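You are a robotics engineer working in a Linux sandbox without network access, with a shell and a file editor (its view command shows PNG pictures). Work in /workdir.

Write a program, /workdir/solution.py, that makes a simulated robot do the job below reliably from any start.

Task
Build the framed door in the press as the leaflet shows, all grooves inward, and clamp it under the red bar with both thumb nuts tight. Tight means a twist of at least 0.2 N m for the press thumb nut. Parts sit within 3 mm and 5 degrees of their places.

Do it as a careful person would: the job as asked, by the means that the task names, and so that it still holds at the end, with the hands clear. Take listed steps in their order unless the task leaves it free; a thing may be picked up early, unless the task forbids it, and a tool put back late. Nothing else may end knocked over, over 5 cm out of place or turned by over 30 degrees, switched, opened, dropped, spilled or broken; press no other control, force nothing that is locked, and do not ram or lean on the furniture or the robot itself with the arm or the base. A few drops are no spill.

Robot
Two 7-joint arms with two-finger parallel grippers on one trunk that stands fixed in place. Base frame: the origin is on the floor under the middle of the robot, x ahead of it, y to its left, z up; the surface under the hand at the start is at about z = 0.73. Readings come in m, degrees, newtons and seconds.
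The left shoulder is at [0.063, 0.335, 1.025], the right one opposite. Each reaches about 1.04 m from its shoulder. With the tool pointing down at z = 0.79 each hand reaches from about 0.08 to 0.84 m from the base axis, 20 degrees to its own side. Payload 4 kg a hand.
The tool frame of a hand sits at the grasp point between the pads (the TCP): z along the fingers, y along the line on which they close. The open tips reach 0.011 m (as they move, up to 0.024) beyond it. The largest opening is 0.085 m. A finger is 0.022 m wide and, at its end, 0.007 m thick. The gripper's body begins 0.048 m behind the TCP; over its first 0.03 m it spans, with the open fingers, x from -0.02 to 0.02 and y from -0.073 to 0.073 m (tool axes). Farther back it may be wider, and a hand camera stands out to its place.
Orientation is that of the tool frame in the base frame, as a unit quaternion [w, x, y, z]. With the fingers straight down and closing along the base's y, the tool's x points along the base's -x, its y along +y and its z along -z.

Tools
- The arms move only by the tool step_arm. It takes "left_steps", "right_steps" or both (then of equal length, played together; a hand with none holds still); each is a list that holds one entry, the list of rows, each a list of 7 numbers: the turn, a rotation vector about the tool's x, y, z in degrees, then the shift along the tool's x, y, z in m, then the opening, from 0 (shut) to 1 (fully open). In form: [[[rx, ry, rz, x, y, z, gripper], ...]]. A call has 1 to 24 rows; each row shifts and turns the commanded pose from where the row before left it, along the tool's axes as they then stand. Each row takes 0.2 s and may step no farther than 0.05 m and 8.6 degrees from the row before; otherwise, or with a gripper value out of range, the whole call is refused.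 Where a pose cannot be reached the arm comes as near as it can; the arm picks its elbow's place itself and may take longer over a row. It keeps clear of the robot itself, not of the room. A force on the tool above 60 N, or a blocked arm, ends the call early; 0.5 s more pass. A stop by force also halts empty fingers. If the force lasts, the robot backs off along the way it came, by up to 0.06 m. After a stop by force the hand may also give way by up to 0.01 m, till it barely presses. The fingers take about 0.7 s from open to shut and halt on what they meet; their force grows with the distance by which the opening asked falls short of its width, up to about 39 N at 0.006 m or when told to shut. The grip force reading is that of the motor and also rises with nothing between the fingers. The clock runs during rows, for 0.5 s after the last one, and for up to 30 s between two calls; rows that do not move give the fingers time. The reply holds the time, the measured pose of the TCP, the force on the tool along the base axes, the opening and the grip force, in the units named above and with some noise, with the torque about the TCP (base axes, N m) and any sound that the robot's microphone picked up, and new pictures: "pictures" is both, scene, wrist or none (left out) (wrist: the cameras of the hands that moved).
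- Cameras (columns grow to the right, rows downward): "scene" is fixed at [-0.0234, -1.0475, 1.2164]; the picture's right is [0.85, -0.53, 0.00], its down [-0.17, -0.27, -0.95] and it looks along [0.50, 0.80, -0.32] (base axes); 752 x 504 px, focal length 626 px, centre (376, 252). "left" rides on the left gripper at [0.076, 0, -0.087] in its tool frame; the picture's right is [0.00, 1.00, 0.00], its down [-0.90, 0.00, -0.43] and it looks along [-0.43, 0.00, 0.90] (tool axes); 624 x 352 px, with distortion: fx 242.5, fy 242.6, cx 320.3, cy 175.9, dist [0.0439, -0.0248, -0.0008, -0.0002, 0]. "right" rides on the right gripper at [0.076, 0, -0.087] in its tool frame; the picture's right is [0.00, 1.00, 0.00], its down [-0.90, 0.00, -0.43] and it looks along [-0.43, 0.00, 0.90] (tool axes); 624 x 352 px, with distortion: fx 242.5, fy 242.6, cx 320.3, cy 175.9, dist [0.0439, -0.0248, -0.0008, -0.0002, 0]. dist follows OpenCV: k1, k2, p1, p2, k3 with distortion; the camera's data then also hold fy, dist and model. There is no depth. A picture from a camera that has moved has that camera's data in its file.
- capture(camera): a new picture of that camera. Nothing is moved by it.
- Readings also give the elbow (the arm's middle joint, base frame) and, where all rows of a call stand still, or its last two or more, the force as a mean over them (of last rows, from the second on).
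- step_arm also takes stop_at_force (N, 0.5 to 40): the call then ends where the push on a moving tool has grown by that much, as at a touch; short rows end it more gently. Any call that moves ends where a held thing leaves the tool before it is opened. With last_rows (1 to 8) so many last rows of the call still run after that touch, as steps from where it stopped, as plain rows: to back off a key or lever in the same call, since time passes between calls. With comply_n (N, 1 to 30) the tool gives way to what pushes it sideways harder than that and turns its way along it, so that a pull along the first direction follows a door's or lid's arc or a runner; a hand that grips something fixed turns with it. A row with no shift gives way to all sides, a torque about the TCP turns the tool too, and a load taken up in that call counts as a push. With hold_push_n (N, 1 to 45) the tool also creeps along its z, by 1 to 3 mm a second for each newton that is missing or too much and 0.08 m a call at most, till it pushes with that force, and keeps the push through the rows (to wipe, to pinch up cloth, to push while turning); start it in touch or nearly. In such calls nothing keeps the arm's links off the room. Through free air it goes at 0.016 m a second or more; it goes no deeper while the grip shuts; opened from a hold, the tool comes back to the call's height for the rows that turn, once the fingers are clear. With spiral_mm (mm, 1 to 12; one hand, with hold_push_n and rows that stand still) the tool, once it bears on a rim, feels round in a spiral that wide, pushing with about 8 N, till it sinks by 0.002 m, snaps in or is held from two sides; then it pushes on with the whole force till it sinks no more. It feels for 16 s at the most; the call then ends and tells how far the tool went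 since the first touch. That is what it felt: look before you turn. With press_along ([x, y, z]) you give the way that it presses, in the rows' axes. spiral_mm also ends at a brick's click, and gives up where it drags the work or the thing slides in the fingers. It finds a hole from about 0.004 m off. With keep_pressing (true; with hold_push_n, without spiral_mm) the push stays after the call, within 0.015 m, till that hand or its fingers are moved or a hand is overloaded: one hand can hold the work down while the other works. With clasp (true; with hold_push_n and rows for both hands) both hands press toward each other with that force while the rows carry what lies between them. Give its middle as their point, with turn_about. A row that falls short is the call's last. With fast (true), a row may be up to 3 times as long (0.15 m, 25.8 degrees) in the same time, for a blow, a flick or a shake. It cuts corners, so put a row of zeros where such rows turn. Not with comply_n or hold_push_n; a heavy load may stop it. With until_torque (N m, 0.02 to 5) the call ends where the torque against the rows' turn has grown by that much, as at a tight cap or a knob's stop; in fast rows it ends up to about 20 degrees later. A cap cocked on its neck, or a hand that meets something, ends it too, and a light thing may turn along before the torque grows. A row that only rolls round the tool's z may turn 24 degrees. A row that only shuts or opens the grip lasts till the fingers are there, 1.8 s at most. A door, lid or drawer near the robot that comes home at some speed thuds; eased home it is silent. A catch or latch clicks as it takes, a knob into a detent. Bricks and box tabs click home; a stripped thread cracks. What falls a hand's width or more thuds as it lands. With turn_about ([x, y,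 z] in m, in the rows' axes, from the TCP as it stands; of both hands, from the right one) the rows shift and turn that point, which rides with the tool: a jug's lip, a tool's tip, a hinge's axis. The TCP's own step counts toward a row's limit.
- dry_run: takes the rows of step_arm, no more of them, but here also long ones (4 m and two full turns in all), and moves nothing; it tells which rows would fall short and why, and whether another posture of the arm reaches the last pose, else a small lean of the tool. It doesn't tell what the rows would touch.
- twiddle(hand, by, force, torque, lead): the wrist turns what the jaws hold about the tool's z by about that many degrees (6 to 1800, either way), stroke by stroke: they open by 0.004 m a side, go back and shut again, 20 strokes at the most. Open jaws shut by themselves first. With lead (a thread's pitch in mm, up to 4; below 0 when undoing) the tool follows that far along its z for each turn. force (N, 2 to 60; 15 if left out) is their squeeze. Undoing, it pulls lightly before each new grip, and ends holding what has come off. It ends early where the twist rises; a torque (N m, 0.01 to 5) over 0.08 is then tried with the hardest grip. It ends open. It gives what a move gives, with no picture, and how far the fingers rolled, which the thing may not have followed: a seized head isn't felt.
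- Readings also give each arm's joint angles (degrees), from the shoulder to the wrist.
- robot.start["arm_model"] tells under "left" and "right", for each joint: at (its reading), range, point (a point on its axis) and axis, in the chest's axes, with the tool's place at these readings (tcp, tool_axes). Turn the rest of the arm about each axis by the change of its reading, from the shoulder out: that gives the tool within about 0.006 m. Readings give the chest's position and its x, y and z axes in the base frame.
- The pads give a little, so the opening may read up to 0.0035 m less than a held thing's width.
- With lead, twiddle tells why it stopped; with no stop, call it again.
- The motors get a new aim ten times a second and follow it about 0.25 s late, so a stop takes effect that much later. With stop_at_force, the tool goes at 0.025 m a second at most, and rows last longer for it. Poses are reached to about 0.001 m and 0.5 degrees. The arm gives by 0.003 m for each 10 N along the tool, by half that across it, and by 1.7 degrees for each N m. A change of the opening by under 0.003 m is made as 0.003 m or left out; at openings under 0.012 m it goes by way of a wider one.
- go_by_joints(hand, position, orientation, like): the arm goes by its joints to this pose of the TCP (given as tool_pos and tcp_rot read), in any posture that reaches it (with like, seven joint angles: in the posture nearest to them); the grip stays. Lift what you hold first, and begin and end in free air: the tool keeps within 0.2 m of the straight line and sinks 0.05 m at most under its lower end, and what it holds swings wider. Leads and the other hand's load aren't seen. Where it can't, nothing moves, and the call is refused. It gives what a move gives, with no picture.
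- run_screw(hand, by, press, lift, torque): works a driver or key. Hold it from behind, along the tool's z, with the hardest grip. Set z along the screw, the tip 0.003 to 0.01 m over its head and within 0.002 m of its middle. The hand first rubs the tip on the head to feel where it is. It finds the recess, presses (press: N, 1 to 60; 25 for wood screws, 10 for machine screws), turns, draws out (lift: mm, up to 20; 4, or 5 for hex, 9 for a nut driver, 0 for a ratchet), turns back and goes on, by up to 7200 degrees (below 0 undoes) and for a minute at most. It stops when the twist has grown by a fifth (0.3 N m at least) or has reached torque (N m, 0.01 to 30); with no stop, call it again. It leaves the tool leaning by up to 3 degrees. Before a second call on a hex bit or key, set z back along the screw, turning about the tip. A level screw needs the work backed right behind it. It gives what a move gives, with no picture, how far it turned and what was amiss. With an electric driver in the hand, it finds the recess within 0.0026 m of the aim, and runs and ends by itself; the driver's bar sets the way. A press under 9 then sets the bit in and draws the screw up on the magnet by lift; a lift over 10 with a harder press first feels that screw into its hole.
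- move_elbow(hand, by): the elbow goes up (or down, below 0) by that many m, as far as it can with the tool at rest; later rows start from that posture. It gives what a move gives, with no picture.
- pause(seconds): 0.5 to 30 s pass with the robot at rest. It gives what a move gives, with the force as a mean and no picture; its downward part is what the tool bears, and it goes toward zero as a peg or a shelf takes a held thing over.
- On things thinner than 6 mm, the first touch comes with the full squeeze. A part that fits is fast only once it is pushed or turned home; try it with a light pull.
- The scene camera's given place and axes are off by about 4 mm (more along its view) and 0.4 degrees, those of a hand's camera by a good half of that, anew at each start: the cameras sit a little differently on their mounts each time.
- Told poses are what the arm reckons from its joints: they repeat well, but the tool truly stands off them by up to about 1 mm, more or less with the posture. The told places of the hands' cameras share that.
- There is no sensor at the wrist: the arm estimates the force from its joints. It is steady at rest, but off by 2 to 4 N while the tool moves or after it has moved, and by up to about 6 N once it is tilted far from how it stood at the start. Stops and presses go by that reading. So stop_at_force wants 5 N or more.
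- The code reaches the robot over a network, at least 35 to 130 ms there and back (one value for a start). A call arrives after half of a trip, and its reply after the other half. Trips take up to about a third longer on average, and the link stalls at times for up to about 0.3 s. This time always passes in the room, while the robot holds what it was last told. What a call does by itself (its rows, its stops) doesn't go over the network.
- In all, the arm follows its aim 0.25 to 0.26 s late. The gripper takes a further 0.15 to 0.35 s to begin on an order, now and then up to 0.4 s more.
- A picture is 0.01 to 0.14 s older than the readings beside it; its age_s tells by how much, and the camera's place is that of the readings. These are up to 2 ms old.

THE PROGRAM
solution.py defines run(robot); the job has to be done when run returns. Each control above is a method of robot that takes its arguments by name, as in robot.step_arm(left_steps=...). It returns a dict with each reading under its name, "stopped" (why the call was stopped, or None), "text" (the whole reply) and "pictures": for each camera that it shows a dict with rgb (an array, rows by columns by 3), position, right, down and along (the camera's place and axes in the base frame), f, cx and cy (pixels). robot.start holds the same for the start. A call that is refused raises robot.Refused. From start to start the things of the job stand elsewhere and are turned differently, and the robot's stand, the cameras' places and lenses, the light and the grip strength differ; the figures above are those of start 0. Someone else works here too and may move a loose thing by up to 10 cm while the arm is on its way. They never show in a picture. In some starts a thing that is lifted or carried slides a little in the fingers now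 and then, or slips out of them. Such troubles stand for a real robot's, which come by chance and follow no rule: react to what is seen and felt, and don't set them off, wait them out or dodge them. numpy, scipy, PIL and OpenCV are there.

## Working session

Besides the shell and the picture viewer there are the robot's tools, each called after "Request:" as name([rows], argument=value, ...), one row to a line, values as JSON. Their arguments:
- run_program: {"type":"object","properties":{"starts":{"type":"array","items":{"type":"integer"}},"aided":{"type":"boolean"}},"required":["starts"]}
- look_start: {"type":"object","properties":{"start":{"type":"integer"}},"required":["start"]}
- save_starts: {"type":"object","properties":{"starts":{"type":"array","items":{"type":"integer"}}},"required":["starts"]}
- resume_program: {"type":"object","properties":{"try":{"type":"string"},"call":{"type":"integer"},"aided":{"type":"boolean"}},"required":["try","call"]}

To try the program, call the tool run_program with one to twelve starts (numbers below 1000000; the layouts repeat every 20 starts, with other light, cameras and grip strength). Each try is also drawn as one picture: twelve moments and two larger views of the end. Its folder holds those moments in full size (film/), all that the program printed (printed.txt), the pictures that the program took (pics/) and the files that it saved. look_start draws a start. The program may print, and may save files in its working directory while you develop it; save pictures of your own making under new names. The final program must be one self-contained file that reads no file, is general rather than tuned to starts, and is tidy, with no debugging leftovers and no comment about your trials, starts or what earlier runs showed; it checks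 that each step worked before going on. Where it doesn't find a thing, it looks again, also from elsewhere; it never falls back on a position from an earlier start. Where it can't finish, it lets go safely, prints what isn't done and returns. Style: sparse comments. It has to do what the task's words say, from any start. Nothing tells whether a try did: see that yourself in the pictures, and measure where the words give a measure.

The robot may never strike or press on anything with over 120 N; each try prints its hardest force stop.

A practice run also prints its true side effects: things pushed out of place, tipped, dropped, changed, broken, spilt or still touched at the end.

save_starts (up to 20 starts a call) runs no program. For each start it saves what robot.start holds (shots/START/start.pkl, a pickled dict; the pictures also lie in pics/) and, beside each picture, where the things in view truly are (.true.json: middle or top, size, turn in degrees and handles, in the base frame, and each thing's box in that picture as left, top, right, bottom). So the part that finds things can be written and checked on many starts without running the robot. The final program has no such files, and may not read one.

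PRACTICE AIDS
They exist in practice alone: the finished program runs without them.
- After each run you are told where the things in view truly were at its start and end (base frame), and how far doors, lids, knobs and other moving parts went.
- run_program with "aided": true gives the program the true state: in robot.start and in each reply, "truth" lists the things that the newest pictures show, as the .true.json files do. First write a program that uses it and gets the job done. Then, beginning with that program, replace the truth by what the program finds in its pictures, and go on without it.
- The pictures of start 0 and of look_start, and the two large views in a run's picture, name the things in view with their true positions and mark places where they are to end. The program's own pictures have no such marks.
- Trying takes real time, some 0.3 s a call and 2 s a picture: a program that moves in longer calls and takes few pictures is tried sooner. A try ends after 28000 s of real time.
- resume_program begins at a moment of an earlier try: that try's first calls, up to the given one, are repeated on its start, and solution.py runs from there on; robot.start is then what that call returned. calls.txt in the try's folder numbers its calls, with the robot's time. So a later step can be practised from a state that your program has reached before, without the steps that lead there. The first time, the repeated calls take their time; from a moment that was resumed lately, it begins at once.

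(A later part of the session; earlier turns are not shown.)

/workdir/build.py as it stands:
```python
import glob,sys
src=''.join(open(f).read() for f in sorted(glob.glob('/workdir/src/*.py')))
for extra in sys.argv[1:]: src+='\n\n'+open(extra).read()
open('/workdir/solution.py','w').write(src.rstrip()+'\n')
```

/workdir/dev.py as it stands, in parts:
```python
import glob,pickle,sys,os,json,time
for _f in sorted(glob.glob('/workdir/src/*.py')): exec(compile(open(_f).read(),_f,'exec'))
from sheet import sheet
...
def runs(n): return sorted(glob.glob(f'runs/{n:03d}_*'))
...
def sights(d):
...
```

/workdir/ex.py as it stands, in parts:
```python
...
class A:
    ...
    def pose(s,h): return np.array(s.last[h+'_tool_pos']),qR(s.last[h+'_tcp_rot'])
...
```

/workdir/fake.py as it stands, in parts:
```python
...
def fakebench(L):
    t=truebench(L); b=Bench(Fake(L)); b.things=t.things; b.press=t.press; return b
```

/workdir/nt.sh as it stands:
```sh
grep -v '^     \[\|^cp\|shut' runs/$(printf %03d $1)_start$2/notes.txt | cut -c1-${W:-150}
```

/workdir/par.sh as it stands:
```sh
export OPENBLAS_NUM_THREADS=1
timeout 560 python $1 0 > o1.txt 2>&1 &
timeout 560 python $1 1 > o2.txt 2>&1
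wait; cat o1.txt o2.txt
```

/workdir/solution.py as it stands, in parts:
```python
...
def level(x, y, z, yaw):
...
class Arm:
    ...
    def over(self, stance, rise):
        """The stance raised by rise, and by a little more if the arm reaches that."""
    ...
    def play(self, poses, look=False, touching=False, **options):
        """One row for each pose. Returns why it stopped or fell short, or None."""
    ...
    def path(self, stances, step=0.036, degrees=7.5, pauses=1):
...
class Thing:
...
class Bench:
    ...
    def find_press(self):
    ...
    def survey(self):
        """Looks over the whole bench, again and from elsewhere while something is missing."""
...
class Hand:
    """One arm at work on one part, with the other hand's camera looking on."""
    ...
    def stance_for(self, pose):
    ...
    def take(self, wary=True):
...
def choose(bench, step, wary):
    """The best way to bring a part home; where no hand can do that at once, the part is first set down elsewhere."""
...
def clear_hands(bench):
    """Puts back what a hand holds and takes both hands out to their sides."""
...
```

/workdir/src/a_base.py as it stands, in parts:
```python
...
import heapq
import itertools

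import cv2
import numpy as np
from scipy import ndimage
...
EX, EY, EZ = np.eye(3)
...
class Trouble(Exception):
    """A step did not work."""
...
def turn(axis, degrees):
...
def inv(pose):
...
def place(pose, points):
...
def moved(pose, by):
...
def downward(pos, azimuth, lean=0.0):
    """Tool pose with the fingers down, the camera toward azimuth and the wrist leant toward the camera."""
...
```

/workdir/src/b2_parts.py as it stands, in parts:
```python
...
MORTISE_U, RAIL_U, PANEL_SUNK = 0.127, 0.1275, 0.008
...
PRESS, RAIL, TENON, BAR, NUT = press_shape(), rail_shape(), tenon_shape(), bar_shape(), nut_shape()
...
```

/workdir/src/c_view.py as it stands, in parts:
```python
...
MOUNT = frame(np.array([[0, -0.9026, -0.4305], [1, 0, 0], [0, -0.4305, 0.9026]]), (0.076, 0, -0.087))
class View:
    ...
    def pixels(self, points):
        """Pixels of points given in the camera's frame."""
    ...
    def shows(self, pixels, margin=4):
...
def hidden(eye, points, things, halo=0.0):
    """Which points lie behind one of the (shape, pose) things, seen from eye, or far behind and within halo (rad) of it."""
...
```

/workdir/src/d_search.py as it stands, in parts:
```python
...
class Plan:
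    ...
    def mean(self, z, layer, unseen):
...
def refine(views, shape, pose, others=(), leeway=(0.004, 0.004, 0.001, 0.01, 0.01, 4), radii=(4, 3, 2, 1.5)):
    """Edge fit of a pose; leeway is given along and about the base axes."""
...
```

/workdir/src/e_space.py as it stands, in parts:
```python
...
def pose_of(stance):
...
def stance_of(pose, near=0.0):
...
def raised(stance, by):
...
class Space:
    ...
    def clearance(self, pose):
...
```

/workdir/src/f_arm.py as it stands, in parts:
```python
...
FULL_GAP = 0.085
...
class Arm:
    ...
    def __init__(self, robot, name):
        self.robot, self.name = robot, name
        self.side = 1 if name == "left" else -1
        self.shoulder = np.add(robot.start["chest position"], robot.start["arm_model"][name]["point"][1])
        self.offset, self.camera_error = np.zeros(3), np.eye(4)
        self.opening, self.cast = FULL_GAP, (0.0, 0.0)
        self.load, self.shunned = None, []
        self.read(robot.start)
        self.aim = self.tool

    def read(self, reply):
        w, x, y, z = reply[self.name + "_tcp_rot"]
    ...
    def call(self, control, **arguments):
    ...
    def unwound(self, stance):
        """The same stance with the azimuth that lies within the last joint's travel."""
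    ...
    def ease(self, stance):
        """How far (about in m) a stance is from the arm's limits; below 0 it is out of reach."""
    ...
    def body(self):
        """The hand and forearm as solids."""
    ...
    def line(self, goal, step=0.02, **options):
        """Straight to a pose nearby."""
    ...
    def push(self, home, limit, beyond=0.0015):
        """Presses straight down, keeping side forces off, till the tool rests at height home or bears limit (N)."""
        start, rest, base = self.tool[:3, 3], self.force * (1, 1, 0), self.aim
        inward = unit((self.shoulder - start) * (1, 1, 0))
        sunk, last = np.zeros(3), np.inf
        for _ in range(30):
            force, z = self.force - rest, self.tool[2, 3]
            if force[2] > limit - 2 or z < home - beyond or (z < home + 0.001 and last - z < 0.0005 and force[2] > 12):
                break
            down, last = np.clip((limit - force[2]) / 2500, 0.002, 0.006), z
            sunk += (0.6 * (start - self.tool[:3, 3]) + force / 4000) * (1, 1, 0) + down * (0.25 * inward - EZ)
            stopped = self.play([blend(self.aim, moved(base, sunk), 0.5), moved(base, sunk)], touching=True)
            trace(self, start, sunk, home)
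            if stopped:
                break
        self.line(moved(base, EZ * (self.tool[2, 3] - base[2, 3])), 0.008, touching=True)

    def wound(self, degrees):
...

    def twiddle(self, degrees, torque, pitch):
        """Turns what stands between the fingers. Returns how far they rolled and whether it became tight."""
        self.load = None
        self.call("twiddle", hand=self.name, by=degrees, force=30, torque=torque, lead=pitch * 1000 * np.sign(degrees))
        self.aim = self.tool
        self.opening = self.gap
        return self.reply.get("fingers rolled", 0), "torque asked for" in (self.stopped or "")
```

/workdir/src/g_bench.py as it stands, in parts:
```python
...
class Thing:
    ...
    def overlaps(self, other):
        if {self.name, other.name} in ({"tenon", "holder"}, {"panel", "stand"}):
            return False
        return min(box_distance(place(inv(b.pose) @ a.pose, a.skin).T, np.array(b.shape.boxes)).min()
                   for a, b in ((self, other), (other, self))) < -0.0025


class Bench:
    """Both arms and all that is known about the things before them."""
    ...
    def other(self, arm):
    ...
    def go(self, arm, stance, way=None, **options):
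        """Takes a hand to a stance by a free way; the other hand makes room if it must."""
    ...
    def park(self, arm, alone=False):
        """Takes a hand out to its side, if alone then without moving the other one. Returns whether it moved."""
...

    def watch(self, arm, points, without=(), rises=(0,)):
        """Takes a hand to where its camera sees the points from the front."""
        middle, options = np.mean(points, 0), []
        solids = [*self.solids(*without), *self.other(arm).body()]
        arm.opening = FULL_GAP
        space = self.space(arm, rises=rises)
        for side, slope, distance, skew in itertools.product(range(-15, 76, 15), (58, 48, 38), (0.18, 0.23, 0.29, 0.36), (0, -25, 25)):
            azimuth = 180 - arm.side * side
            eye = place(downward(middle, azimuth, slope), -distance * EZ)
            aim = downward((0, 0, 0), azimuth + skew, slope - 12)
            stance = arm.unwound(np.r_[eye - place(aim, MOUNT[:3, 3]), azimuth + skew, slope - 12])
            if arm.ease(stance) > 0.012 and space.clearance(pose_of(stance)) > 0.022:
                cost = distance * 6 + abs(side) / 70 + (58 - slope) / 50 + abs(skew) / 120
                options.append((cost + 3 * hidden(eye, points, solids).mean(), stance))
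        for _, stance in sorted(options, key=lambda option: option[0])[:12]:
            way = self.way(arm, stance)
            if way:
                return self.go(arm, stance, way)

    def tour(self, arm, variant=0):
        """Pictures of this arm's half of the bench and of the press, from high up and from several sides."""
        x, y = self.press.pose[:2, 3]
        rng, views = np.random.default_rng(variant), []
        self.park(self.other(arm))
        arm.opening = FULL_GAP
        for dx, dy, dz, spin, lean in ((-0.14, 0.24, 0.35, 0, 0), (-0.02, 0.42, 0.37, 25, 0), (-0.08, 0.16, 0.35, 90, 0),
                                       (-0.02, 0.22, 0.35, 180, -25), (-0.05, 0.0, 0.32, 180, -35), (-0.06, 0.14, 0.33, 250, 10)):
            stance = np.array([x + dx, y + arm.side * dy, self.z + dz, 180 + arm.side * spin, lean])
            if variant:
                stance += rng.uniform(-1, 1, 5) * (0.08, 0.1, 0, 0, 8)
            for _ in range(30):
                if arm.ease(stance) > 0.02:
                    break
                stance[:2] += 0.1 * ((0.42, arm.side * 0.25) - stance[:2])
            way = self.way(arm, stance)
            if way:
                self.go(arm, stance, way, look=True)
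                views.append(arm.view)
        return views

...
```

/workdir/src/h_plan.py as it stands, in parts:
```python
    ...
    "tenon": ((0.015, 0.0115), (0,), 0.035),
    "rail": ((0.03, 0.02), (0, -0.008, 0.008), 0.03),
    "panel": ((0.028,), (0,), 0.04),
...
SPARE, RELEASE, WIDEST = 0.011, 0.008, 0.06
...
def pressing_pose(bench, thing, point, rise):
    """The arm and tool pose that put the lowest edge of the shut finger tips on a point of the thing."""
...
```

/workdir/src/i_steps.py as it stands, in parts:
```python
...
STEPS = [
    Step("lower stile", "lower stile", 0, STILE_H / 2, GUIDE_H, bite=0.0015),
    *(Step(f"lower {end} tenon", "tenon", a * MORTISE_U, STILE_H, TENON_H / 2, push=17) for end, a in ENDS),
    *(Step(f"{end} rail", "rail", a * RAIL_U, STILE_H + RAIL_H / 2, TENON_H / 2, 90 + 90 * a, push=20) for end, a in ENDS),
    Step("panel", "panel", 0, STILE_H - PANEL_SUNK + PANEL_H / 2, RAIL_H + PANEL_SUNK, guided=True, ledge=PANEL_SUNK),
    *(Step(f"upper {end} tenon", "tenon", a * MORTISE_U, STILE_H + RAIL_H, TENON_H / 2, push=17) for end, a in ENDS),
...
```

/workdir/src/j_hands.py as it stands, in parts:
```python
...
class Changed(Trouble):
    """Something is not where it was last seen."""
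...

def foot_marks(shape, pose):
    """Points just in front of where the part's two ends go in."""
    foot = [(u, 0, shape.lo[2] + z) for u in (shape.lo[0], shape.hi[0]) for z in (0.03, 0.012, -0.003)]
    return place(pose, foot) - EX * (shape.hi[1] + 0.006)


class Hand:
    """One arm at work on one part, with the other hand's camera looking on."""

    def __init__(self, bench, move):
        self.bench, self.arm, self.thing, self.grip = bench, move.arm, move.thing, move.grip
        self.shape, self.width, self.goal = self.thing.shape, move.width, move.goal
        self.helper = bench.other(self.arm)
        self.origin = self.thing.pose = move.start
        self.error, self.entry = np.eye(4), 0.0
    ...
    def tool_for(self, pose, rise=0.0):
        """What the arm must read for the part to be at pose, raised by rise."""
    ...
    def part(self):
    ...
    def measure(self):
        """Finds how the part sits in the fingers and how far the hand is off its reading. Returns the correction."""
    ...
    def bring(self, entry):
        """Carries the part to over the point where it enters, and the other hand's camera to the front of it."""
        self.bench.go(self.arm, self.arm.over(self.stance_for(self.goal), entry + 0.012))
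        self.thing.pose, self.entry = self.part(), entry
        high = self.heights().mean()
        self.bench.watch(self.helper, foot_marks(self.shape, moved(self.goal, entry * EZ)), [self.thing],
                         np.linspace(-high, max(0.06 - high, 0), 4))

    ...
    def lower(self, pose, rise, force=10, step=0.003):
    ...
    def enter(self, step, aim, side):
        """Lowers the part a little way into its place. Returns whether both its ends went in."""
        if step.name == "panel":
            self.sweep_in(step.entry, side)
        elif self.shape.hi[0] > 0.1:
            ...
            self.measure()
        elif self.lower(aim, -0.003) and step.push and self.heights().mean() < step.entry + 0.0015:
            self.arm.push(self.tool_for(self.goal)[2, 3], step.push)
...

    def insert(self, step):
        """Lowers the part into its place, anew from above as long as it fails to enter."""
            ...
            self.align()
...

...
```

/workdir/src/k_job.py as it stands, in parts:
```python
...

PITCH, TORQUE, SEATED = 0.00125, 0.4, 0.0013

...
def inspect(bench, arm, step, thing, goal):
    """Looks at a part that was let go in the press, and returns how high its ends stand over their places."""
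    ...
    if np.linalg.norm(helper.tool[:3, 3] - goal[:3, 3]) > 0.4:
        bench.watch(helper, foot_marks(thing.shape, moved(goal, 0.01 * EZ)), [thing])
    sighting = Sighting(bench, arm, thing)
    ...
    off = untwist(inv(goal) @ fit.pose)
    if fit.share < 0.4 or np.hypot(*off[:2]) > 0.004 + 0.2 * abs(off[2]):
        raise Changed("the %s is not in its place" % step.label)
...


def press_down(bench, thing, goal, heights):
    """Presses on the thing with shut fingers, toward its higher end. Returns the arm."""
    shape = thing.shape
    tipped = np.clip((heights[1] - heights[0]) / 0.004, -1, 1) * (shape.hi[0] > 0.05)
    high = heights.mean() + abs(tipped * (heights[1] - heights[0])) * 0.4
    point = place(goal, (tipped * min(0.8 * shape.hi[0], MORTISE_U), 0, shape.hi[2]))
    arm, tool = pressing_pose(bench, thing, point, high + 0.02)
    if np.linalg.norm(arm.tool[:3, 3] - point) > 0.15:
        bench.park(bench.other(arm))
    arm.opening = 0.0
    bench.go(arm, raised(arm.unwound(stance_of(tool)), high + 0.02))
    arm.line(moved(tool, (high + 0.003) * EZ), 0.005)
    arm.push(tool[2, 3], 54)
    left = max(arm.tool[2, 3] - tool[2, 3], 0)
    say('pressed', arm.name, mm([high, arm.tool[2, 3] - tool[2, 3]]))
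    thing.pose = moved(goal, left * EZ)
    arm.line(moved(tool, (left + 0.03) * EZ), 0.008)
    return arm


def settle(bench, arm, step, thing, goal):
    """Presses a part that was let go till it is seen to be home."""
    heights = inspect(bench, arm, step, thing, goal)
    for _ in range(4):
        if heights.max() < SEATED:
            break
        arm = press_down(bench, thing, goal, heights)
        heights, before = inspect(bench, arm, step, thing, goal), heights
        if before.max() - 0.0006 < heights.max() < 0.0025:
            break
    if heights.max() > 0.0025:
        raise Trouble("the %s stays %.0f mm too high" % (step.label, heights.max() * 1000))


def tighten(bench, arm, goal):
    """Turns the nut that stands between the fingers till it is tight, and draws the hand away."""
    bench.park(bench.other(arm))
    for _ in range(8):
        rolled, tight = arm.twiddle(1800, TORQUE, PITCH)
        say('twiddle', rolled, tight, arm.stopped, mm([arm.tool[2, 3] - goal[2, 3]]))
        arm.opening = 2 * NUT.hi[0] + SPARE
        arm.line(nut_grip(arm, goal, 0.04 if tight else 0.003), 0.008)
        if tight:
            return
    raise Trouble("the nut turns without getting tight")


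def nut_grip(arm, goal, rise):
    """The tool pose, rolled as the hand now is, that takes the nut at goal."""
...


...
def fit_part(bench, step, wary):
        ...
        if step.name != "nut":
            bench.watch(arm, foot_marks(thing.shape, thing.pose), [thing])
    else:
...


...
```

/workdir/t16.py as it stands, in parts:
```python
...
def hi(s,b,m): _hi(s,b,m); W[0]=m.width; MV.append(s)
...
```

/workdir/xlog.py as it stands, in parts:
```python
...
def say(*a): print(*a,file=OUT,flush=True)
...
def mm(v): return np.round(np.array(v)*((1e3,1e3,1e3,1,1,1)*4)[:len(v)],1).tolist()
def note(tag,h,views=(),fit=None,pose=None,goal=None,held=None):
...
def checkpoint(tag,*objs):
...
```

```bash
cd /workdir && cat > ed.py <<'EOF'
import glob,sys
def rep(a,b,count=1):
    hits=[f for f in glob.glob('/workdir/src/*.py') if a in open(f).read()]
    assert len(hits)==1 and (count==0 or open(hits[0]).read().count(a)==count),(hits,a[:80])
    s=open(hits[0]).read(); open(hits[0],'w').write(s.replace(a,b))
def swap(start,end,new):
    """replaces from the text start up to (not including) the text end"""
    hits=[f for f in glob.glob('/workdir/src/*.py') if start in open(f).read()]
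    assert len(hits)==1,(hits,start)
    s=open(hits[0]).read(); assert s.count(start)==1,start; i=s.index(start); j=len(s) if end is None else s.index(end,i+len(start))
    open(hits[0],'w').write(s[:i]+new+s[j:])
EOF
cat > e1.py <<'EOF'
from ed import *
rep("import itertools\n\nimport cv2","import itertools\nimport re\n\nimport cv2")
rep("place(inv(b.pose) @ a.pose, a.skin).T","place(inv(b.pose) @ a.pose, np.r_[a.skin, a.shape.spots]).T")
rep("        self.aim = self.tool\n\n    def read","        self.aim, self.lens = self.tool, self.view\n\n    def read")
swap("    def watch(self, arm, points","    def tour(",'''    def watch(self, arm, thing, pose, rises=(0,)):
        """Takes a hand to where its camera sees, from the front, the thing and the ends of its foot at pose."""
        shape = thing.shape
        foot = [(u, 0, shape.lo[2] + z) for u in (shape.lo[0], shape.hi[0]) for z in (0.03, 0.012, -0.003)]
        marks = place(pose, foot) - EX * (shape.hi[1] + 0.006)
        points, options = np.r_[marks, place(thing.pose, shape.spots)], []
        solids = [*self.solids(thing), *self.other(arm).body()]
        arm.opening = FULL_GAP
        space = self.space(arm, rises=rises)
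        for side, slope, distance, skew in itertools.product(range(-30, 91, 15), (58, 48, 38), (0.18, 0.23, 0.29, 0.36), (0, -25, 25)):
            azimuth = 180 - arm.side * side
            eye = place(downward(marks.mean(0), azimuth, slope), -distance * EZ)
            aim = downward((0, 0, 0), azimuth + skew, slope - 12)
            stance = arm.unwound(np.r_[eye - place(aim, MOUNT[:3, 3]), azimuth + skew, slope - 12])
            if arm.ease(stance) > 0.012 and space.clearance(pose_of(stance)) > 0.022:
                framed = arm.lens.shows(arm.lens.pixels(place(inv(pose_of(stance) @ MOUNT), points)), 12)
                unseen = hidden(eye, points, solids) | ~framed
                cost = distance * 6 + abs(side) / 70 + (58 - slope) / 50 + abs(skew) / 120
                options.append((cost + 3 * unseen[:len(marks)].mean() + 1.5 * unseen[len(marks):].mean(), stance))
        for _, stance in sorted(options, key=lambda option: option[0])[:12]:
            way = self.way(arm, stance)
            if way:
                return self.go(arm, stance, way)

''')
swap("def foot_marks(","class Hand:","")
rep('''        self.bench.watch(self.helper, foot_marks(self.shape, moved(self.goal, entry * EZ)), [self.thing],
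                         np.linspace(-high, max(0.06 - high, 0), 4))''','''        self.bench.watch(self.helper, self.thing, moved(self.goal, entry * EZ), np.linspace(-high, max(0.06 - high, 0), 4))''')
rep("bench.watch(helper, foot_marks(thing.shape, moved(goal, 0.01 * EZ)), [thing])","bench.watch(helper, thing, moved(goal, 0.01 * EZ))")
rep("bench.watch(arm, foot_marks(thing.shape, thing.pose), [thing])","bench.watch(arm, thing, thing.pose)")
EOF
python e1.py && sed -i "s/b=Bench(Fake(L)); b.things/b=Bench(Fake(L)); [setattr(a,'lens',x.lens) for a,x in zip(b.arms,t.arms)]; b.things/" fake.py && bash par.sh t16.py
```

```text
0 [ 0.48 -0.18] 25 1852 l:L3 t:R11 t:L11 r:R11 rD:L11 p:R3 t:R3 t:R3 u:L19 b:R3 n:R0 n:L0
2 [ 0.48 -0.03] 21 1868 l:L3 t:R11 t:L11 r:L11 r:L11 p:R3 t:L3 t:L3 u:L3 b:R3 n:R0 nD:L-0
4 [ 0.63 -0.08] 23 1773 l:R3 t:R11 t:L11 r:L35 r:L7 p:R3 t:R27/NOWATCH t:L3 u:R3 b:R3 n:R0 nD:L0
6 [ 0.58 -0.08] 21 1844 l:L3 t:R11 t:L11 r:L23 r:L11 p:R3 t:R23 t:L3 u:R3 b:R3 n:R-0 nD:L-0
8 [ 0.53 -0.13] 14 1719 l:R3 t:L19 t:L11 r:R11 r:R3 p:R3 t:R3 t:L3 u:R3 b:R3 n:R-0 n:L-0
10 [ 0.63 -0.08] 25 1800 l:R3 t:L31 t:L11 r:L35 r:L7 p:R7 t:L39 t:L3 u:R3 b:R3 n:R0 nD:L0
12 [ 0.48 -0.18] 12 1735 l:L3 t:R11 t:L11 r:R11 r:L11 p:R3 t:R3 t:L3 u:R19 b:R3 n:R0 n:R0
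14 [ 0.48 -0.13] 14 1741 l:L3 t:L11 t:L11 r:L15 r:L3 p:R3 t:R3 t:L3 u:L-1 b:R3 n:R-0 n:R-0
16 [ 0.48 -0.03] 13 1810 l:L3 t:L11 t:L11 r:L11 r:L11 p:R3 t:L3 t:L3 u:L3 b:R3 n:R0 n:L-0
18 [ 0.63 -0.13] 34 1916 l:R3 t:R11 t:L11 r:L43 r:L3 p:R3 t:R23 t:L11 u:R3 b:R3 nD:R0 nD:L0
1 [ 0.53 -0.18] 14 1725 l:R3 t:R11 t:L19 r:R11 r:L11 p:R3 t:R3 t:L3 u:R3 b:R7 n:R0 n:R-0
3 [ 0.48 -0.03] 14 1765 l:R-5 t:L11 t:L11 r:R11 r:L11 p:R3 t:L3 t:L3 u:L3 b:R3 n:R0 n:R0
5 [ 0.48 -0.18] 16 1760 l:R19 t:R11 t:L11 r:R11 r:L-25 p:R3 t:R3 t:L3 u:L-5 b:R3 n:R-0 n:R-0
7 [ 0.58 -0.13] 16 1674 l:R3 t:R11 t:L11 r:L31 r:L11 p:R3 t:R15 t:L3 u:R3 b:R3 n:R0 n:R-0
9 [ 0.64 -0.13] 36 1955 l:R3 t:R11 t:R11 rD:R11 rD:R11 p:R3 t:R3 t:L11 u:R3 b:R3 n:R0 nD:L-0
11 [ 0.63 -0.18] 13 1724 l:R3 t:R11 t:R23 r:R3 r:L11 p:R3 t:R3 t:L15 u:R3 b:R3 n:R0 n:R0
13 [ 0.59 -0.08] 23 1837 l:L3 t:R11 t:L11 r:R11 r:L11 p:R3 t:R15 t:L3 u:R3 b:R3 n:R0 nD:L0
15 [ 0.48 -0.08] 12 1793 l:R11 t:L15 t:R23 r:R11 r:L11 p:R3 t:R3 t:L3 u:L3 b:R3 n:R0 n:L0
17 [ 0.48 -0.03] 14 1790 l:L3 t:L11 t:L11 r:L11 r:L11 p:R3 t:L3 t:L3 u:L3 b:R3 n:R-0 n:R0
19 [ 0.58 -0.13] 13 1585 l:R3 t:R11 t:L11 r:R15 r:R3 p:R3 t:R3 t:L3 u:R3 b:R3 n:R0 n:R-0
```

```bash
cd /workdir && cat > t27.py <<'EOF'
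src=open('t16.py').read().split('for L in')[0]; exec(src)
L=int(sys.argv[1]); b=fakebench(L); b.robot.hook=hook
for a in b.arms: b.park(a)
_w=Bench.watch
def w(s,arm,thing,pose,rises=(0,)):
    ways=[]; _way=s.way
    def way(a,st):
        r=_way(a,st); ways.append((st.round(2).tolist(),bool(r))); return r
    s.way=way; _w(s,arm,thing,pose,rises); del s.way
    print(thing.name,arm.name,s.other(arm).stance.round(2),len(ways),ways[-1:] )
Bench.watch=w
for st in STEPS: fit_part(b,st,True)
EOF
python t27.py 4
```

```text
lower stile left [ 0.63 -0.08  0.84 90.    3.  ] 1 [([0.49, -0.08, 0.93, 180.0, 46.0], True)]
tenon left [ 0.63 -0.2   0.87 90.   11.  ] 1 [([0.5, -0.17, 0.95, 165.0, 46.0], True)]
tenon right [  0.63   0.05   0.87 270.    11.  ] 1 [([0.5, 0.02, 0.95, 195.0, 46.0], True)]
rail right [  0.63  -0.2    0.93 450.    35.  ] 1 [([0.49, -0.21, 0.97, 180.0, 46.0], True)]
rail right [  0.63   0.04   0.93 270.     7.  ] 1 [([0.48, 0.1, 0.97, 205.0, 46.0], True)]
panel left [  0.63  -0.08   1.03 -90.     3.  ] 1 [([0.5, 0.01, 1.05, 190.0, 46.0], True)]
tenon left [ 0.63 -0.2   0.97 90.   27.  ] 0 []
tenon right [  0.63   0.05   0.97 270.     3.  ] 1 [([0.5, 0.02, 1.05, 195.0, 46.0], True)]
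upper stile left [ 0.63 -0.08  0.97 90.    3.  ] 1 [([0.49, -0.04, 1.07, 165.0, 46.0], True)]
bar left [  0.63  -0.08   1.04 -90.     3.  ] 1 [([0.5, -0.01, 1.14, 150.0, 46.0], True)]
nut left [   0.63   -0.26    1.03 -110.      0.  ] 1 [([0.55, -0.14, 1.14, 480.0, 46.0], True)]
nut right [  0.63   0.1    1.03 310.    -0.  ] 1 [([0.5, 0.04, 1.14, 210.0, 46.0], True)]
```

```bash
cd /workdir && cat > e1.py <<'EOF'
from ed import *
rep("(58, 48, 38), (0.18, 0.23, 0.29, 0.36), (0, -25, 25))","(58, 48, 38, 28), (0.18, 0.23, 0.29, 0.36), (0, -25, 25))")
EOF
python e1.py && python t27.py 4 | grep tenon
```

```text
tenon left [ 0.63 -0.2   0.87 90.   11.  ] 1 [([0.5, -0.17, 0.95, 165.0, 46.0], True)]
tenon right [  0.63   0.05   0.87 270.    11.  ] 1 [([0.5, 0.02, 0.95, 195.0, 46.0], True)]
tenon left [ 0.63 -0.2   0.97 90.   27.  ] 0 []
tenon right [  0.63   0.05   0.97 270.     3.  ] 1 [([0.5, 0.02, 1.05, 195.0, 46.0], True)]
```

```bash
cd /workdir && cat >> t27.py <<'EOF'
EOF
cat > t28.py <<'EOF'
src=open('t16.py').read().split('for L in')[0]; exec(src)
L=int(sys.argv[1]); b=fakebench(L); b.robot.hook=hook
for a in b.arms: b.park(a)
for st in STEPS[:6]: fit_part(b,st,True)
def w(s,arm,thing,pose,rises=(0,)):
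    m=pose[:3,3]; print(m,s.other(arm).stance,rises); space=s.space(arm,FULL_GAP,rises=rises); sp0=s.space(arm,FULL_GAP,rises=())
    for side, slope, distance, skew in itertools.product(range(-30, 91, 15), (58, 48, 38,28), (0.18, 0.23, 0.29, 0.36,.44), (0, -25, 25)):
        azimuth = 180 - arm.side * side
        eye = place(downward(m, azimuth, slope), -distance * EZ)
        aim = downward((0, 0, 0), azimuth + skew, slope - 12)
        stance = arm.unwound(np.r_[eye - place(aim, MOUNT[:3, 3]), azimuth + skew, slope - 12])
        if arm.ease(stance)>.012 and space.clearance(pose_of(stance))>.005: print(side,slope,distance,skew,round(arm.ease(stance),3),round(space.clearance(pose_of(stance)),3),round(sp0.clearance(pose_of(stance)),3))
    sys.exit()
Bench.watch=w
fit_part(b,STEPS[6],True)
EOF
python t28.py 4 | head -40
```

```text
[ 0.6324 -0.2047  0.912 ] [ 0.6324 -0.1957  0.9711 90.     27.    ] [-0.044 -0.024 -0.004  0.016]
30 58 0.44 -25 0.03 0.015 0.025
45 58 0.44 0 0.022 0.025 0.025
45 58 0.44 -25 0.048 0.025 0.025
45 58 0.44 25 0.089 0.025 0.025
60 58 0.36 0 0.04 0.009 0.025
60 58 0.36 25 0.027 0.007 0.025
60 58 0.44 0 0.052 0.025 0.025
60 58 0.44 -25 0.11 0.025 0.025
60 58 0.44 25 0.016 0.025 0.025
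75 58 0.44 0 0.103 0.025 0.025
75 58 0.44 -25 0.106 0.025 0.025
75 58 0.44 25 0.046 0.025 0.025
90 58 0.44 0 0.058 0.025 0.025
90 58 0.44 25 0.087 0.025 0.025
```

```bash
cd /workdir && cat > e1.py <<'EOF'
from ed import *
rep("(58, 48, 38, 28), (0.18, 0.23, 0.29, 0.36), (0, -25, 25))","(58, 48, 38), (0.18, 0.23, 0.29, 0.36, 0.44), (0, -25, 25))")
# push tells whether it bears
rep('''        """Presses straight down, keeping side forces off, till the tool rests at height home or bears limit (N)."""''',
'''        """Presses straight down, keeping side forces off, till the tool rests at height home or bears limit (N).

        Returns whether it met something firm.
        """''')
rep('''        self.line(moved(base, EZ * (self.tool[2, 3] - base[2, 3])), 0.008, touching=True)
''','''        firm = self.force[2] > 12
        self.line(moved(base, EZ * (self.tool[2, 3] - base[2, 3])), 0.008, touching=True)
        return firm
''')
swap("    def twiddle(self","\n\n\n# ----" if 0 else None,'''    def twiddle(self, degrees, torque, pitch):
        """Turns what stands between the fingers. Returns the twist (N m) that ended it, or 0."""
        self.load = None
        self.call("twiddle", hand=self.name, by=degrees, force=30, torque=torque, lead=pitch * 1000 * np.sign(degrees))
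        self.aim, self.opening = self.tool, self.gap
        say('twiddle', self.reply.get("fingers rolled"), self.stopped, mm([self.tool[2, 3] - 0.969]))
        told = re.search(r"([\\d.]+) N m", self.stopped or "")
        return torque if "torque asked for" in (self.stopped or "") else float(told.group(1)) if told else 0.0
''')
swap("def tighten(","def nut_grip",'''def tighten(bench, arm, goal):
    """Turns the nut that stands between the fingers till it is tight, and draws the hand away."""
    bench.park(bench.other(arm))
    for _ in range(8):
        tight = arm.twiddle(1800, TORQUE, PITCH) > TIGHT
        arm.opening = 2 * NUT.hi[0] + SPARE
        arm.line(nut_grip(arm, goal, 0.04 if tight else 0.003), 0.008)
        if tight:
            return
    arm.line(nut_grip(arm, goal, 0.04), 0.008)
    raise Changed("the nut turns without getting tight")


''')
rep("PITCH, TORQUE, SEATED = 0.00125, 0.4, 0.0013","PITCH, TORQUE, TIGHT, SEATED = 0.00125, 0.4, 0.28, 0.0013")
rep("np.hypot(*off[:2]) > 0.004 + 0.2 * abs(off[2])","np.hypot(*off[:2]) > 0.007 + 0.2 * abs(off[2])")
swap("def press_down(","def tighten(",'''def press_down(bench, thing, goal, heights):
    """Presses on the thing with shut fingers, toward its higher end. Returns the arm and whether it felt the thing home."""
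    shape, long = thing.shape, thing.shape.hi[0] > 0.05
    tipped = np.clip((heights[1] - heights[0]) / 0.004, -1, 1) * long
    high = heights.mean() + abs(tipped * (heights[1] - heights[0])) * 0.4
    point = place(goal, (tipped * min(0.8 * shape.hi[0], MORTISE_U), 0, shape.hi[2]))
    arm, tool = pressing_pose(bench, thing, point, high + 0.02)
    if np.linalg.norm(arm.tool[:3, 3] - point) > 0.15:
        bench.park(bench.other(arm))
    arm.opening = 0.0
    bench.go(arm, raised(arm.unwound(stance_of(tool)), high + 0.02))
    arm.line(moved(tool, (high + 0.003) * EZ), 0.005)
    firm, left = arm.push(tool[2, 3], 54), arm.tool[2, 3] - tool[2, 3]
    say('pressed', arm.name, firm, mm([high, left]))
    thing.pose = moved(goal, max(left, 0) * EZ)
    arm.line(moved(tool, (max(left, 0) + 0.03) * EZ), 0.008)
    return arm, firm and abs(left) < SEATED and not long


def settle(bench, arm, step, thing, goal):
    """Presses a part that was let go till it is seen or felt to be home."""
    heights = inspect(bench, arm, step, thing, goal)
    for _ in range(4):
        if heights.max() < SEATED:
            break
        if heights.max() > step.entry - step.bite / 2:
            raise Changed("the %s has not gone in" % step.label)
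        arm, home = press_down(bench, thing, goal, heights)
        if home:
            return
        heights, before = inspect(bench, arm, step, thing, goal), heights
        if before.max() - 0.0006 < heights.max() < 0.0025:
            break
    if heights.max() > 0.0025:
        raise Trouble("the %s stays %.0f mm too high" % (step.label, heights.max() * 1000))


''')
swap("        elif self.lower(aim, -0.003) and step.push","    def insert(",'''        elif step.name == "nut":
            self.lower(aim, -0.003)
            self.measure()
        elif self.lower(aim, -0.003) and self.heights().mean() < step.entry + 0.0015:
            self.arm.push(self.tool_for(self.goal)[2, 3], step.push)
            note("seat", self, goal=self.goal)
        return self.heights().max() < step.entry - step.bite and np.linalg.norm((self.part() - self.goal)[:2, 3]) < 0.006

''')
rep('"rail": ((0.03, 0.02), (0, -0.008, 0.008), 0.03),','"rail": ((0.032, 0.022), (0, -0.008, 0.008), 0.03),')
EOF
python e1.py; grep -n "def twiddle" -A 12 src/f_arm.py; grep -h "twiddle" runs/021_start4[57]/notes.txt | head -20
```

```text
185:    def twiddle(self, degrees, torque, pitch):
186-        """Turns what stands between the fingers. Returns the twist (N m) that ended it, or 0."""
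187-        self.load = None
188-        self.call("twiddle", hand=self.name, by=degrees, force=30, torque=torque, lead=pitch * 1000 * np.sign(degrees))
189-        self.aim, self.opening = self.tool, self.gap
190-        say('twiddle', self.reply.get("fingers rolled"), self.stopped, mm([self.tool[2, 3] - 0.969]))
191-        told = re.search(r"([\d.]+) N m", self.stopped or "")
192-        return torque if "torque asked for" in (self.stopped or "") else float(told.group(1)) if told else 0.0
twiddle 940.0 False None [25.5]
twiddle 720.0 False None [20.0]
twiddle 501.0 True the twist at the wrist rose to the torque asked for [21.9]
twiddle 50.0 False the grip shut on nothing [40.8]
twiddle 0.0 False the jaws are shut, and hold nothing [30.5]
twiddle 196.0 False it turns too hard, or the strokes slip, at about 0.32 N m [22.8]
twiddle 166.0 False it turns too hard, or the strokes slip, at about 0.36 N m [22.7]
twiddle 209.0 False it turns too hard, or the strokes slip, at about 0.29 N m [22.0]
twiddle 127.0 False it turns too hard, or the strokes slip, at about 0.36 N m [22.8]
twiddle 167.0 False it turns too hard, or the strokes slip, at about 0.38 N m [22.8]
twiddle 167.0 False it turns too hard, or the strokes slip, at about 0.31 N m [22.1]
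```

```bash
cd /workdir && cat > t29.py <<'EOF'
exec(open('dev.py').read())
for d in runs(20)+runs(21):
    out=[]
    for s in sights(d):
        if s['tag']=='hover' and s['name']=='rail':
            oth=[(sh,p) for i,(n,sh,p,f) in enumerate(s['things']) if i!=s['index']]
            for flip in (0,180):
                p,f=refine([s['view']],RAIL,s['pose']@turn(EZ,flip),oth,(0.002, 0.002, 0.0003, 0.01, 0.01, 2), (6, 4, 3, 2))
                out.append(f"{f.matched[0]}/{f.seen[0]}")
            out.append('|')
    print(d[-2:],*out)
EOF
python t29.py
```

```text
40 208/209 148/166 | 170/174 149/174 | 209/209 142/166 |
41 196/209 141/166 | 207/209 134/166 |
43 209/209 140/166 | 204/209 141/166 |
44 208/209 145/166 | 163/166 142/209 |
45 204/209 141/166 | 98/107 76/107 |
46 209/209 143/166 | 207/209 145/166 |
47 201/209 146/166 | 206/209 146/166 |
48 207/209 140/166 | 192/193 127/150 |
49 161/166 146/209 | 199/209 134/166 | 163/174 144/174 | 189/209 131/166 |
50 200/209 148/166 | 183/209 137/166 |
51 163/166 152/209 | 161/166 143/209 | 160/166 154/209 |
52
53 205/209 147/166 | 209/209 146/166 |
54 201/209 135/166 | 159/166 141/209 |
55 208/209 140/166 | 208/209 155/166 |
56 209/209 145/166 | 207/209 140/166 |
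```

```bash
cd /workdir && cat tr.py; for s in 20_41 20_44 21_51; do r=${s%_*}; st=${s#*_}; echo "--- $s"; W=170 bash nt.sh $r $st | grep -B4 -A3 TROUBLE; done
```

```text
import pickle,sys,glob
a=sys.argv[1].split('_'); log=pickle.load(open(glob.glob(f'/workdir/runs/{int(a[0]):03d}_*{a[1]}')[0]+'/log.pkl','rb')); seen=set()
for i,(n,k,r) in enumerate(log):
    for t in r.get('truth',[]):
        key=str((t['centre'],t['yaw'],t['tilt']))
        if sys.argv[2] in t['name'] and key not in seen:
            seen.add(key)
            if int(sys.argv[3])<=i<=int(sys.argv[4]): print(i,n[:4],key)
--- 20_41
326 measure bar r 33/36 176/216 v[-1.9 -0.2 0.1 0.1 -0.6 -0.1]
328 lower bar r off[0.8 0.6 20.8 -0.1 0.5 0.1] gap30.1 F[0 0 1.0] row 10
   wide [1.4, 0.0, 0.0, 0.0, -5.4, 0.0] 0.38 0.96
330 measure bar r 28/32 211/217 v[-0.2 0 0.1 0.1 0 0.1]
TROUBLE 331 the bar slipped out of the fingers
   way right [  0.4   -0.36   1.08 180.     0.  ] row 3 (row 3: joint 1, 7 at its end (1 is at the shoulder); short by 0.041 m and 22.0 degrees; another posture of the ar
   way right [  0.4   -0.36   1.08 180.     0.  ] row 3 (row 3: joint 1, 7 at its end (1 is at the shoulder); short by 0.041 m and 22.0 degrees; another posture of the ar
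   way right [  0.51  -0.6    1.1  155.     0.  ] row 1, 2 (row 1: joint 1, 7 at its end (1 is at the shoulder); short by 0.007 m and 3.0 degrees; another posture of the 
--
   way right [  0.39  -0.36   1.08 180.     1.6 ] row 9 (row 9: joint 7 at its end (1 is at the shoulder); short by 0.008 m and 15.0 degrees; another posture of the arm r
   way right [  0.52  -0.58   1.1  155.     2.52] row 7 (row 7: joint 1, 7 at its end (1 is at the shoulder); short by 0.036 m and 28.0 degrees; another posture of the ar
   way right [  0.52  -0.58   1.1  155.     2.52] row 8 (row 8: joint 1, 7 at its end (1 is at the shoulder); short by 0.035 m and 28.0 degrees; another posture of the ar
415 survey missing ['bar']
TROUBLE 415 no bar is to be seen
--- 20_44
226 measure tenon r 11/14 24/28 v[0 0.2 -0.5 0 -0.7 0]
230 checked tenon r 83/95 79/86 v[0.2 -0.1 -0.4 0.5 -1.0 -0.5]
== upper left tenon left [270.   3.]
235 hover tenon l d[-0.2 0.5 0 0 0 1.0] 87/105
TROUBLE 241 the tenon slipped out of the fingers
269 survey missing ['tenon']
296 survey missing ['tenon']
323 survey missing ['tenon']
TROUBLE 323 no tenon is to be seen
--- 21_51
   wide [0.0, 0.0, -0.3, 0.0, 0.0, 0.0] 0.77 0.77 0.367 0.367
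158 checked rail r 38/53 198/252 v[0 0.1 0.4 -0.3 0 0]
== left rail left [450.  11.]
164 hover rail l d[0.9 -0.5 0 0 0 0.1] 161/166
TROUBLE 168 the rail slipped out of the fingers
197 survey missing []
== left rail left [450.  11.]
199 hover rail l d[0.5 -0.4 0 0 0 -0.2] 160/166
TROUBLE 205 the rail slipped out of the fingers
```

```bash
cd /workdir && python lg.py 20 329 332 41 | cut -c1-260; python tr.py 20_41 bar 329 420; echo; python lg.py 20 236 241 44 | cut -c1-260; python tr.py 20_44 tenon 234 330 | tail -8; echo; python lg.py 21 165 168 51| cut -c1-260;  python lg.py 21 200 205 51| cut -c1-260; python tr.py 21_51 rail 160 330 | tail; grep -i -h "side effect\|dropped\|true" runs/021_start51/*.txt | head -5; ls runs/021_start51
```

```text
329 step_arm r 3 sum [0. 0. 0.] [0. 0. 0.] {} t 624.6 [ 534.8 -183.3  994.5] [-90.09   3.  ] [0.7, -2.5, 0.6] [0.34, -0.07, -0.02] 0.0301  
330 step_arm l 3 sum [0. 0. 0.] [0. 0. 0.] {} t 625.9 [ 455.4   18.1 1166.5] [145.14  45.89] [-0.6, 1.0, 0.9] [-0.42, 0.09, -0.17] 0.0848  
331 step_arm r 12 sum [ -2.1  -0.2 -45.2] [0. 0. 0.] {} t 629.5 [ 534.6 -182.1 1027.1] [-90.17   2.35] [-1.0, 0.0, 2.1] [-0.06, -0.07, -0.01] 0.0 stopped in row 9 (right hand): the held thing left the tool; the commanded pose is now the measured one 
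332 dry_run {'stopped': None, 'every row is in reach': '', 'truth': [{'name': 'door stile', 'centre': [0.533, -0.179, 0.77], 'size': [0.3, 0.018, 0.045], 'yaw': 90.0, 'tilt': 0, 'foot_top_z': [0.748, 0.793]}, {'name': 'door stile', 'centre': [0.533, -0.179, 0.
331 step ([0.531, -0.181, 0.969], 91.0, 8)

236 step_arm l 2 sum [ 1.4  0.1 28.6] [-0.1 -0.1 -0.9] {} t 452.3 [563.1 333.9 804.2] [90.97  3.08] [1.5, 0.9, -0.7] [0.07, 0.45, 0.1] 0.0187  
237 step_arm l 4 sum [ 1.   0.2 20.9] [-0.  0. -0.] {'stop_at_force': 10} t 453.7 [564.1 333.5 783. ] [90.97  3.08] [1.4, 1.3, 0.9] [-0.12, 0.23, 0.18] 0.0187  
238 step_arm l 1 sum [0. 0. 0.] [0. 0. 0.] {} t 454.9 [564.1 333.6 783.2] [90.97  3.08] [1.4, 1.3, 1.1] [-0.12, 0.24, 0.18] 0.0082  
239 step_arm l 5 sum [ -1.9  -0.1 -34.6] [-0.1 -0.1 -0. ] {} t 456.5 [564.5 333.6 818.6] [90.97  3.16] [0.9, 0.5, -1.3] [0.08, 0.15, -0.09] 0.0082  
240 dry_run {'stopped': None, 'every row is in reach': '', 'truth': [{'name': 'door stile', 'centre': [0.633, -0.08, 0.77], 'size': [0.3, 0.018, 0.045], 'yaw': 90.0, 'tilt': 0, 'foot_top_z': [0.748, 0.793]}, {'name': 'door stile', 'centre': [0.45, -0.271, 0.75
241 step_arm l 24 sum [ -32.8  127.6 -126.9] [  2.    4.8 163.5] {} t 460.4 [562.5 236.2 885.3] [6.77 0.46] [1.8, 1.1, 0.4] [-0.3, 0.36, 0.11] 0.0 stopped in row 14 (left hand): the held thing left the tool; the commanded pose is now the measured one 
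238 step ([0.564, 0.333, 0.755], -89.0, 0)
239 step ([0.564, 0.333, 0.79], -89.0, 0)
241 step ([0.66, 0.287, 0.742], 115.0, 91)
242 dry_ ([0.659, 0.279, 0.735], 112.0, 90)
243 step ([0.659, 0.278, 0.734], 112.0, 90)

165 step_arm l 1 sum [ 0.5 -0.3  9.2] [ 0.  -0.2 -0.1] {} t 291.2 [652.9 296.2 871.7] [81.37 10.82] [-0.2, -0.2, -2.2] [-0.01, -0.01, -0.01] 0.0292  
166 step_arm l 7 sum [ 7.   0.  35.4] [ 0. -0. -0.] {'stop_at_force': 10} t 293.2 [652.7 296.5 835. ] [81.53 10.82] [-2.5, 0.2, -1.0] [0.03, -0.49, 0.07] 0.0292  
167 step_arm l 1 sum [0. 0. 0.] [0. 0. 0.] {} t 294.4 [652.6 296.5 835.1] [81.53 10.82] [-2.7, 0.2, -0.7] [0.05, -0.45, 0.08] 0.0179  
168 step_arm l 4 sum [ -5.7   0.2 -29.1] [ 0.   0.1 -0. ] {} t 295.8 [653.3 296.6 864.6] [81.53 10.82] [-0.7, -0.4, -2.8] [0.11, -0.11, -0.05] 0.0 stopped in row 4 (left hand): the held thing left the tool; the commanded pose is now the measured one 
200 step_arm l 1 sum [ 1.5 -0.5  9.1] [0.1 0.  0.2] {} t 361.5 [654.  296.5 871.5] [81.12 11.07] [-0.3, 1.8, -2.8] [-0.29, -0.08, 0.0] 0.0288  
201 step_arm l 6 sum [ 6.9 -0.  35.3] [ 0.  0. -0.] {'stop_at_force': 10} t 363.5 [653.5 296.9 835. ] [81.11 11.16] [-1.7, 0.4, -1.3] [0.0, -0.23, 0.02] 0.0288  
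202 step_arm l 1 sum [0. 0. 0.] [0. 0. 0.] {} t 364.9 [654.3 297.4 835.3] [81.12 11.07] [-1.8, 0.2, -1.4] [0.05, -0.27, -0.04] 0.0179  
203 step_arm l 4 sum [ -5.8   0.1 -29. ] [-0.  -0.1 -0. ] {} t 366.2 [653.4 297.  865.1] [81.12 11.07] [-1.5, 0.2, -2.4] [-0.05, -0.15, -0.04] 0.0179  
204 dry_run {'stopped': None, 'every row is in reach': '', 'truth': [{'name': 'door stile', 'centre': [0.633, -0.18, 0.77], 'size': [0.3, 0.018, 0.045], 'yaw': -90.0, 'tilt': 0, 'foot_top_z': [0.748, 0.793]}, {'name': 'door stile', 'centre': [0.445, -0.337, 0.
205 step_arm l 22 sum [-364.4  -64.2    2.4] [-1.9 -0.  -8.6] {} t 368.9 [598.6 112.4 936.9] [99.37 12.45] [-1.6, 1.0, -2.8] [-0.07, -0.37, 0.0] 0.0 stopped in row 8 (left hand): the held thing left the tool; the commanded pose is now the measured one 
167 step ([0.654, 0.302, 0.78], -98.0, 1)
168 step ([0.655, 0.302, 0.78], -98.0, 0)
202 step ([0.655, 0.302, 0.78], -99.0, 0)
203 step ([0.654, 0.302, 0.81], -99.0, 0)
205 step ([0.619, 0.266, 0.765], 90.0, 105)
calls.txt
cp_0.pkl
cp_1.pkl
cp_2.pkl
cp_3.pkl
cp_4.pkl
film
film.png
log.pkl
notes.txt
pics
printed.txt
sights.pkl
solution.py
survey_197.pkl
```

```bash
cd /workdir && cat ts.py; python ts.py 20 21 2>&1 | cut -c1-200 | head -60
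```

```text
exec(open('dev.py').read())
# slides in the fingers, from the truth
import re
N={'door stile':'stile','door rail':'rail','clamp bar':'bar','press thumb nut':'nut','centre panel':'panel','loose tenon':'tenon'}
for d in [x for n in sys.argv[1:] for x in runs(int(n))]:
    log=pickle.load(open(d+'/log.pkl','rb')); cnt=0
    for l in open(d+'/notes.txt'):
        m=re.match(r'(\d+) shut (.*) ([lr]) gap',l)
        if not m: continue
        i0=int(m[1]); h={'l':'left','r':'right'}[m[3]]; rel0=None; cnt+=1; tilt0=None
        for i in range(i0,min(i0+40,len(log))):
            n,k,r=log[i]
            if h+'_tool_pos' not in r: continue
            if i>i0 and (k.get('stop_at_force')==10 or n=='twiddle' or (h+'_steps' in k and k[h+'_steps'][0][-1][6]>0)): break
            w,x,y,z=r[h+'_tcp_rot']; T=frame(Rotation.from_quat([x,y,z,w]).as_matrix(),r[h+'_tool_pos'])
            C=[(place(inv(T),t['centre']),t) for t in r.get('truth',[]) if N.get(t['name'],'?') in m[2]]
            out='left the tool' in (r['stopped'] or '')
            if not C:
                if out: print(d[-10:],cnt,m[2],i,'OUT unseen'); break
                continue
            rel,t=min(C,key=lambda c:np.linalg.norm(c[0]))
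            if rel0 is None: rel0=rel; z0=T[2,3]; t0=r['clock']
            if np.linalg.norm(rel-rel0)>.0025 and (np.linalg.norm(rel-rel0)<.05 or out):
                print(d[-10:],cnt,m[2],i,'OUT' if out else 'slide',mm(rel-rel0),'tilt',t['tilt'],'rise',round(T[2,3]-z0,3),'t',round(r['clock']-t0,1),t['centre']); rel0=rel
            if out: break
20_start41 8 tenon 271 slide [-2.0, 1.3, 0.9] tilt 0 rise 0.165 t 16.1 [0.533, -0.053, 0.919]
20_start43 1 lower stile 40 slide [-0.4, -2.4, 0.7] tilt 2 rise 0.099 t 7.5 [0.338, 0.034, 0.851]
20_start43 6 panel 175 slide [0.8, -2.8, -0.4] tilt 0 rise 0.183 t 10.0 [0.483, -0.03, 0.976]
20_start44 1 lower stile 39 slide [-1.8, -0.3, 5.0] tilt 16 rise 0.131 t 7.7 [0.623, -0.069, 0.879]
20_start44 5 rail 155 slide [0.1, -0.8, 4.6] tilt 1 rise 0.09 t 12.2 [0.633, 0.046, 0.865]
20_start44 8 tenon 241 OUT [103.0, -38.9, 114.3] tilt 91 rise 0.102 t 5.5 [0.66, 0.287, 0.742]
21_start47 2 tenon 71 slide [0.3, 1.9, 2.4] tilt 1 rise 0.061 t 21.2 [0.584, -0.258, 0.814]
21_start47 6 panel 189 slide [0.3, 0.0, 3.9] tilt 1 rise 0.191 t 7.6 [0.481, -0.242, 0.98]
21_start48 5 rail 169 slide [2.8, -0.1, 7.1] tilt 3 rise 0.107 t 9.6 [0.533, -0.004, 0.879]
21_start48 7 tenon 225 slide [0.1, -0.4, 3.7] tilt 1 rise 0.187 t 7.3 [0.523, -0.241, 0.938]
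21_start48 9 upper stile 309 slide [-0.1, 0.3, 2.5] tilt 180 rise 0.207 t 9.9 [0.533, -0.13, 0.957]
21_start48 10 bar 333 slide [-0.8, -0.4, 2.8] tilt 0 rise 0.321 t 7.1 [0.495, -0.156, 1.059]
21_start51 1 lower stile 34 slide [0.6, 0.6, 5.7] tilt 0 rise 0.04 t 1.6 [0.445, -0.022, 0.787]
21_start51 5 rail 168 OUT [5.5, 0.3, 29.0] tilt 0 rise 0.03 t 1.4 [0.655, 0.302, 0.78]
21_start51 6 rail 205 OUT [166.6, 45.6, 82.4] tilt 105 rise 0.102 t 4.0 [0.619, 0.266, 0.765]
21_start52 1 lower stile 66 slide [0.8, -0.6, 27.7] tilt 0 rise 0.04 t 1.6 [0.303, -0.009, 0.765]
21_start56 4 rail 151 slide [2.3, -0.2, 5.2] tilt 3 rise 0.131 t 7.7 [0.46, -0.056, 0.905]
21_start56 6 panel 198 slide [1.9, 1.2, 3.1] tilt 0 rise 0.267 t 7.1 [0.503, -0.154, 1.057]
21_start56 10 bar 343 slide [0.0, 2.4, 6.0] tilt 3 rise 0.266 t 7.5 [0.441, -0.011, 1.001]
```

```bash
cd /workdir
cat > x4.py <<'EOF'
def run(robot):
    bench=Bench(robot); bench.find_press(); bench.survey(); checkpoint(0,bench)
    rng=np.random.default_rng(int(abs(robot.start['left_tool_pos'][0])*1e4))
    TN={'lower stile':'door stile','upper stile':'door stile','rail':'door rail','bar':'clamp bar','nut':'press thumb nut','tenon':'loose tenon'}
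    order=[STEPS[i] for i in rng.permutation([1,2,6,3,4,10,11,9,0])]
    for k,step in enumerate(order):
        try:
            move=choose(bench,step,False); hand=Hand(bench,move); arm=move.arm; hand.take(False)
            poses=arm.path(bench.way(arm,arm.over(hand.stance_for(move.goal),step.entry+.012)))
            n=max(1,int(len(poses)*rng.uniform(.05,.8)))
            if n>3: arm.play(poses[:n-3])
            arm.load=None; arm.opening=.085; arm.play(poses[max(n-3,0):n+2]); where=hand.part(); bench.things.remove(move.thing)
            views=[v for a in sorted(bench.arms,key=lambda a:-abs(a.stance[1]-a.side*.52)) for v in bench.tour(a)]
            tr={}
            for _,_,r in LOG[-24:]:
                for t in r.get('truth',[]): tr[t['name'],tuple(t['centre'])]=t
            new=[t for t in tr.values() if t['name']==TN[step.name] and all(np.linalg.norm(q.pose[:3,3]-t['centre'])>.006 for q in bench.things)]
            say('DROP',k,step.name,where[:3,3].round(3),[(t['centre'],t['yaw'],t['tilt'],t['foot_top_z']) for t in new])
            pickle.dump(([(cv2.imencode('.png',v.rgb.astype(np.uint8))[1].tobytes(),cv2.imencode('.png',v.clear)[1].tobytes(),{k:x for k,x in v.__dict__.items() if k not in('rgb','tones','clear','screens')}) for v in views],
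               [(t.name,t.pose,t.fixed) for t in bench.things],step.name,where,new,list(tr.values())),open(f'drop_{k}.pkl','wb'))
            for t in new:
                th=Thing(step.name,move.thing.shape,level(*t['centre'],t['yaw'])@turn(EX,t['tilt'])); th.name='fallen '+step.name; bench.things.append(th)
        except (Trouble,TypeError) as e:
            say('TROUBLE',k,step.name,e); clear_hands(bench)
    clear_hands(bench)
EOF
python build.py x4.py xlog.py && python -c "import ast;ast.parse(open('solution.py').read())"
```

```text
(no output)
```

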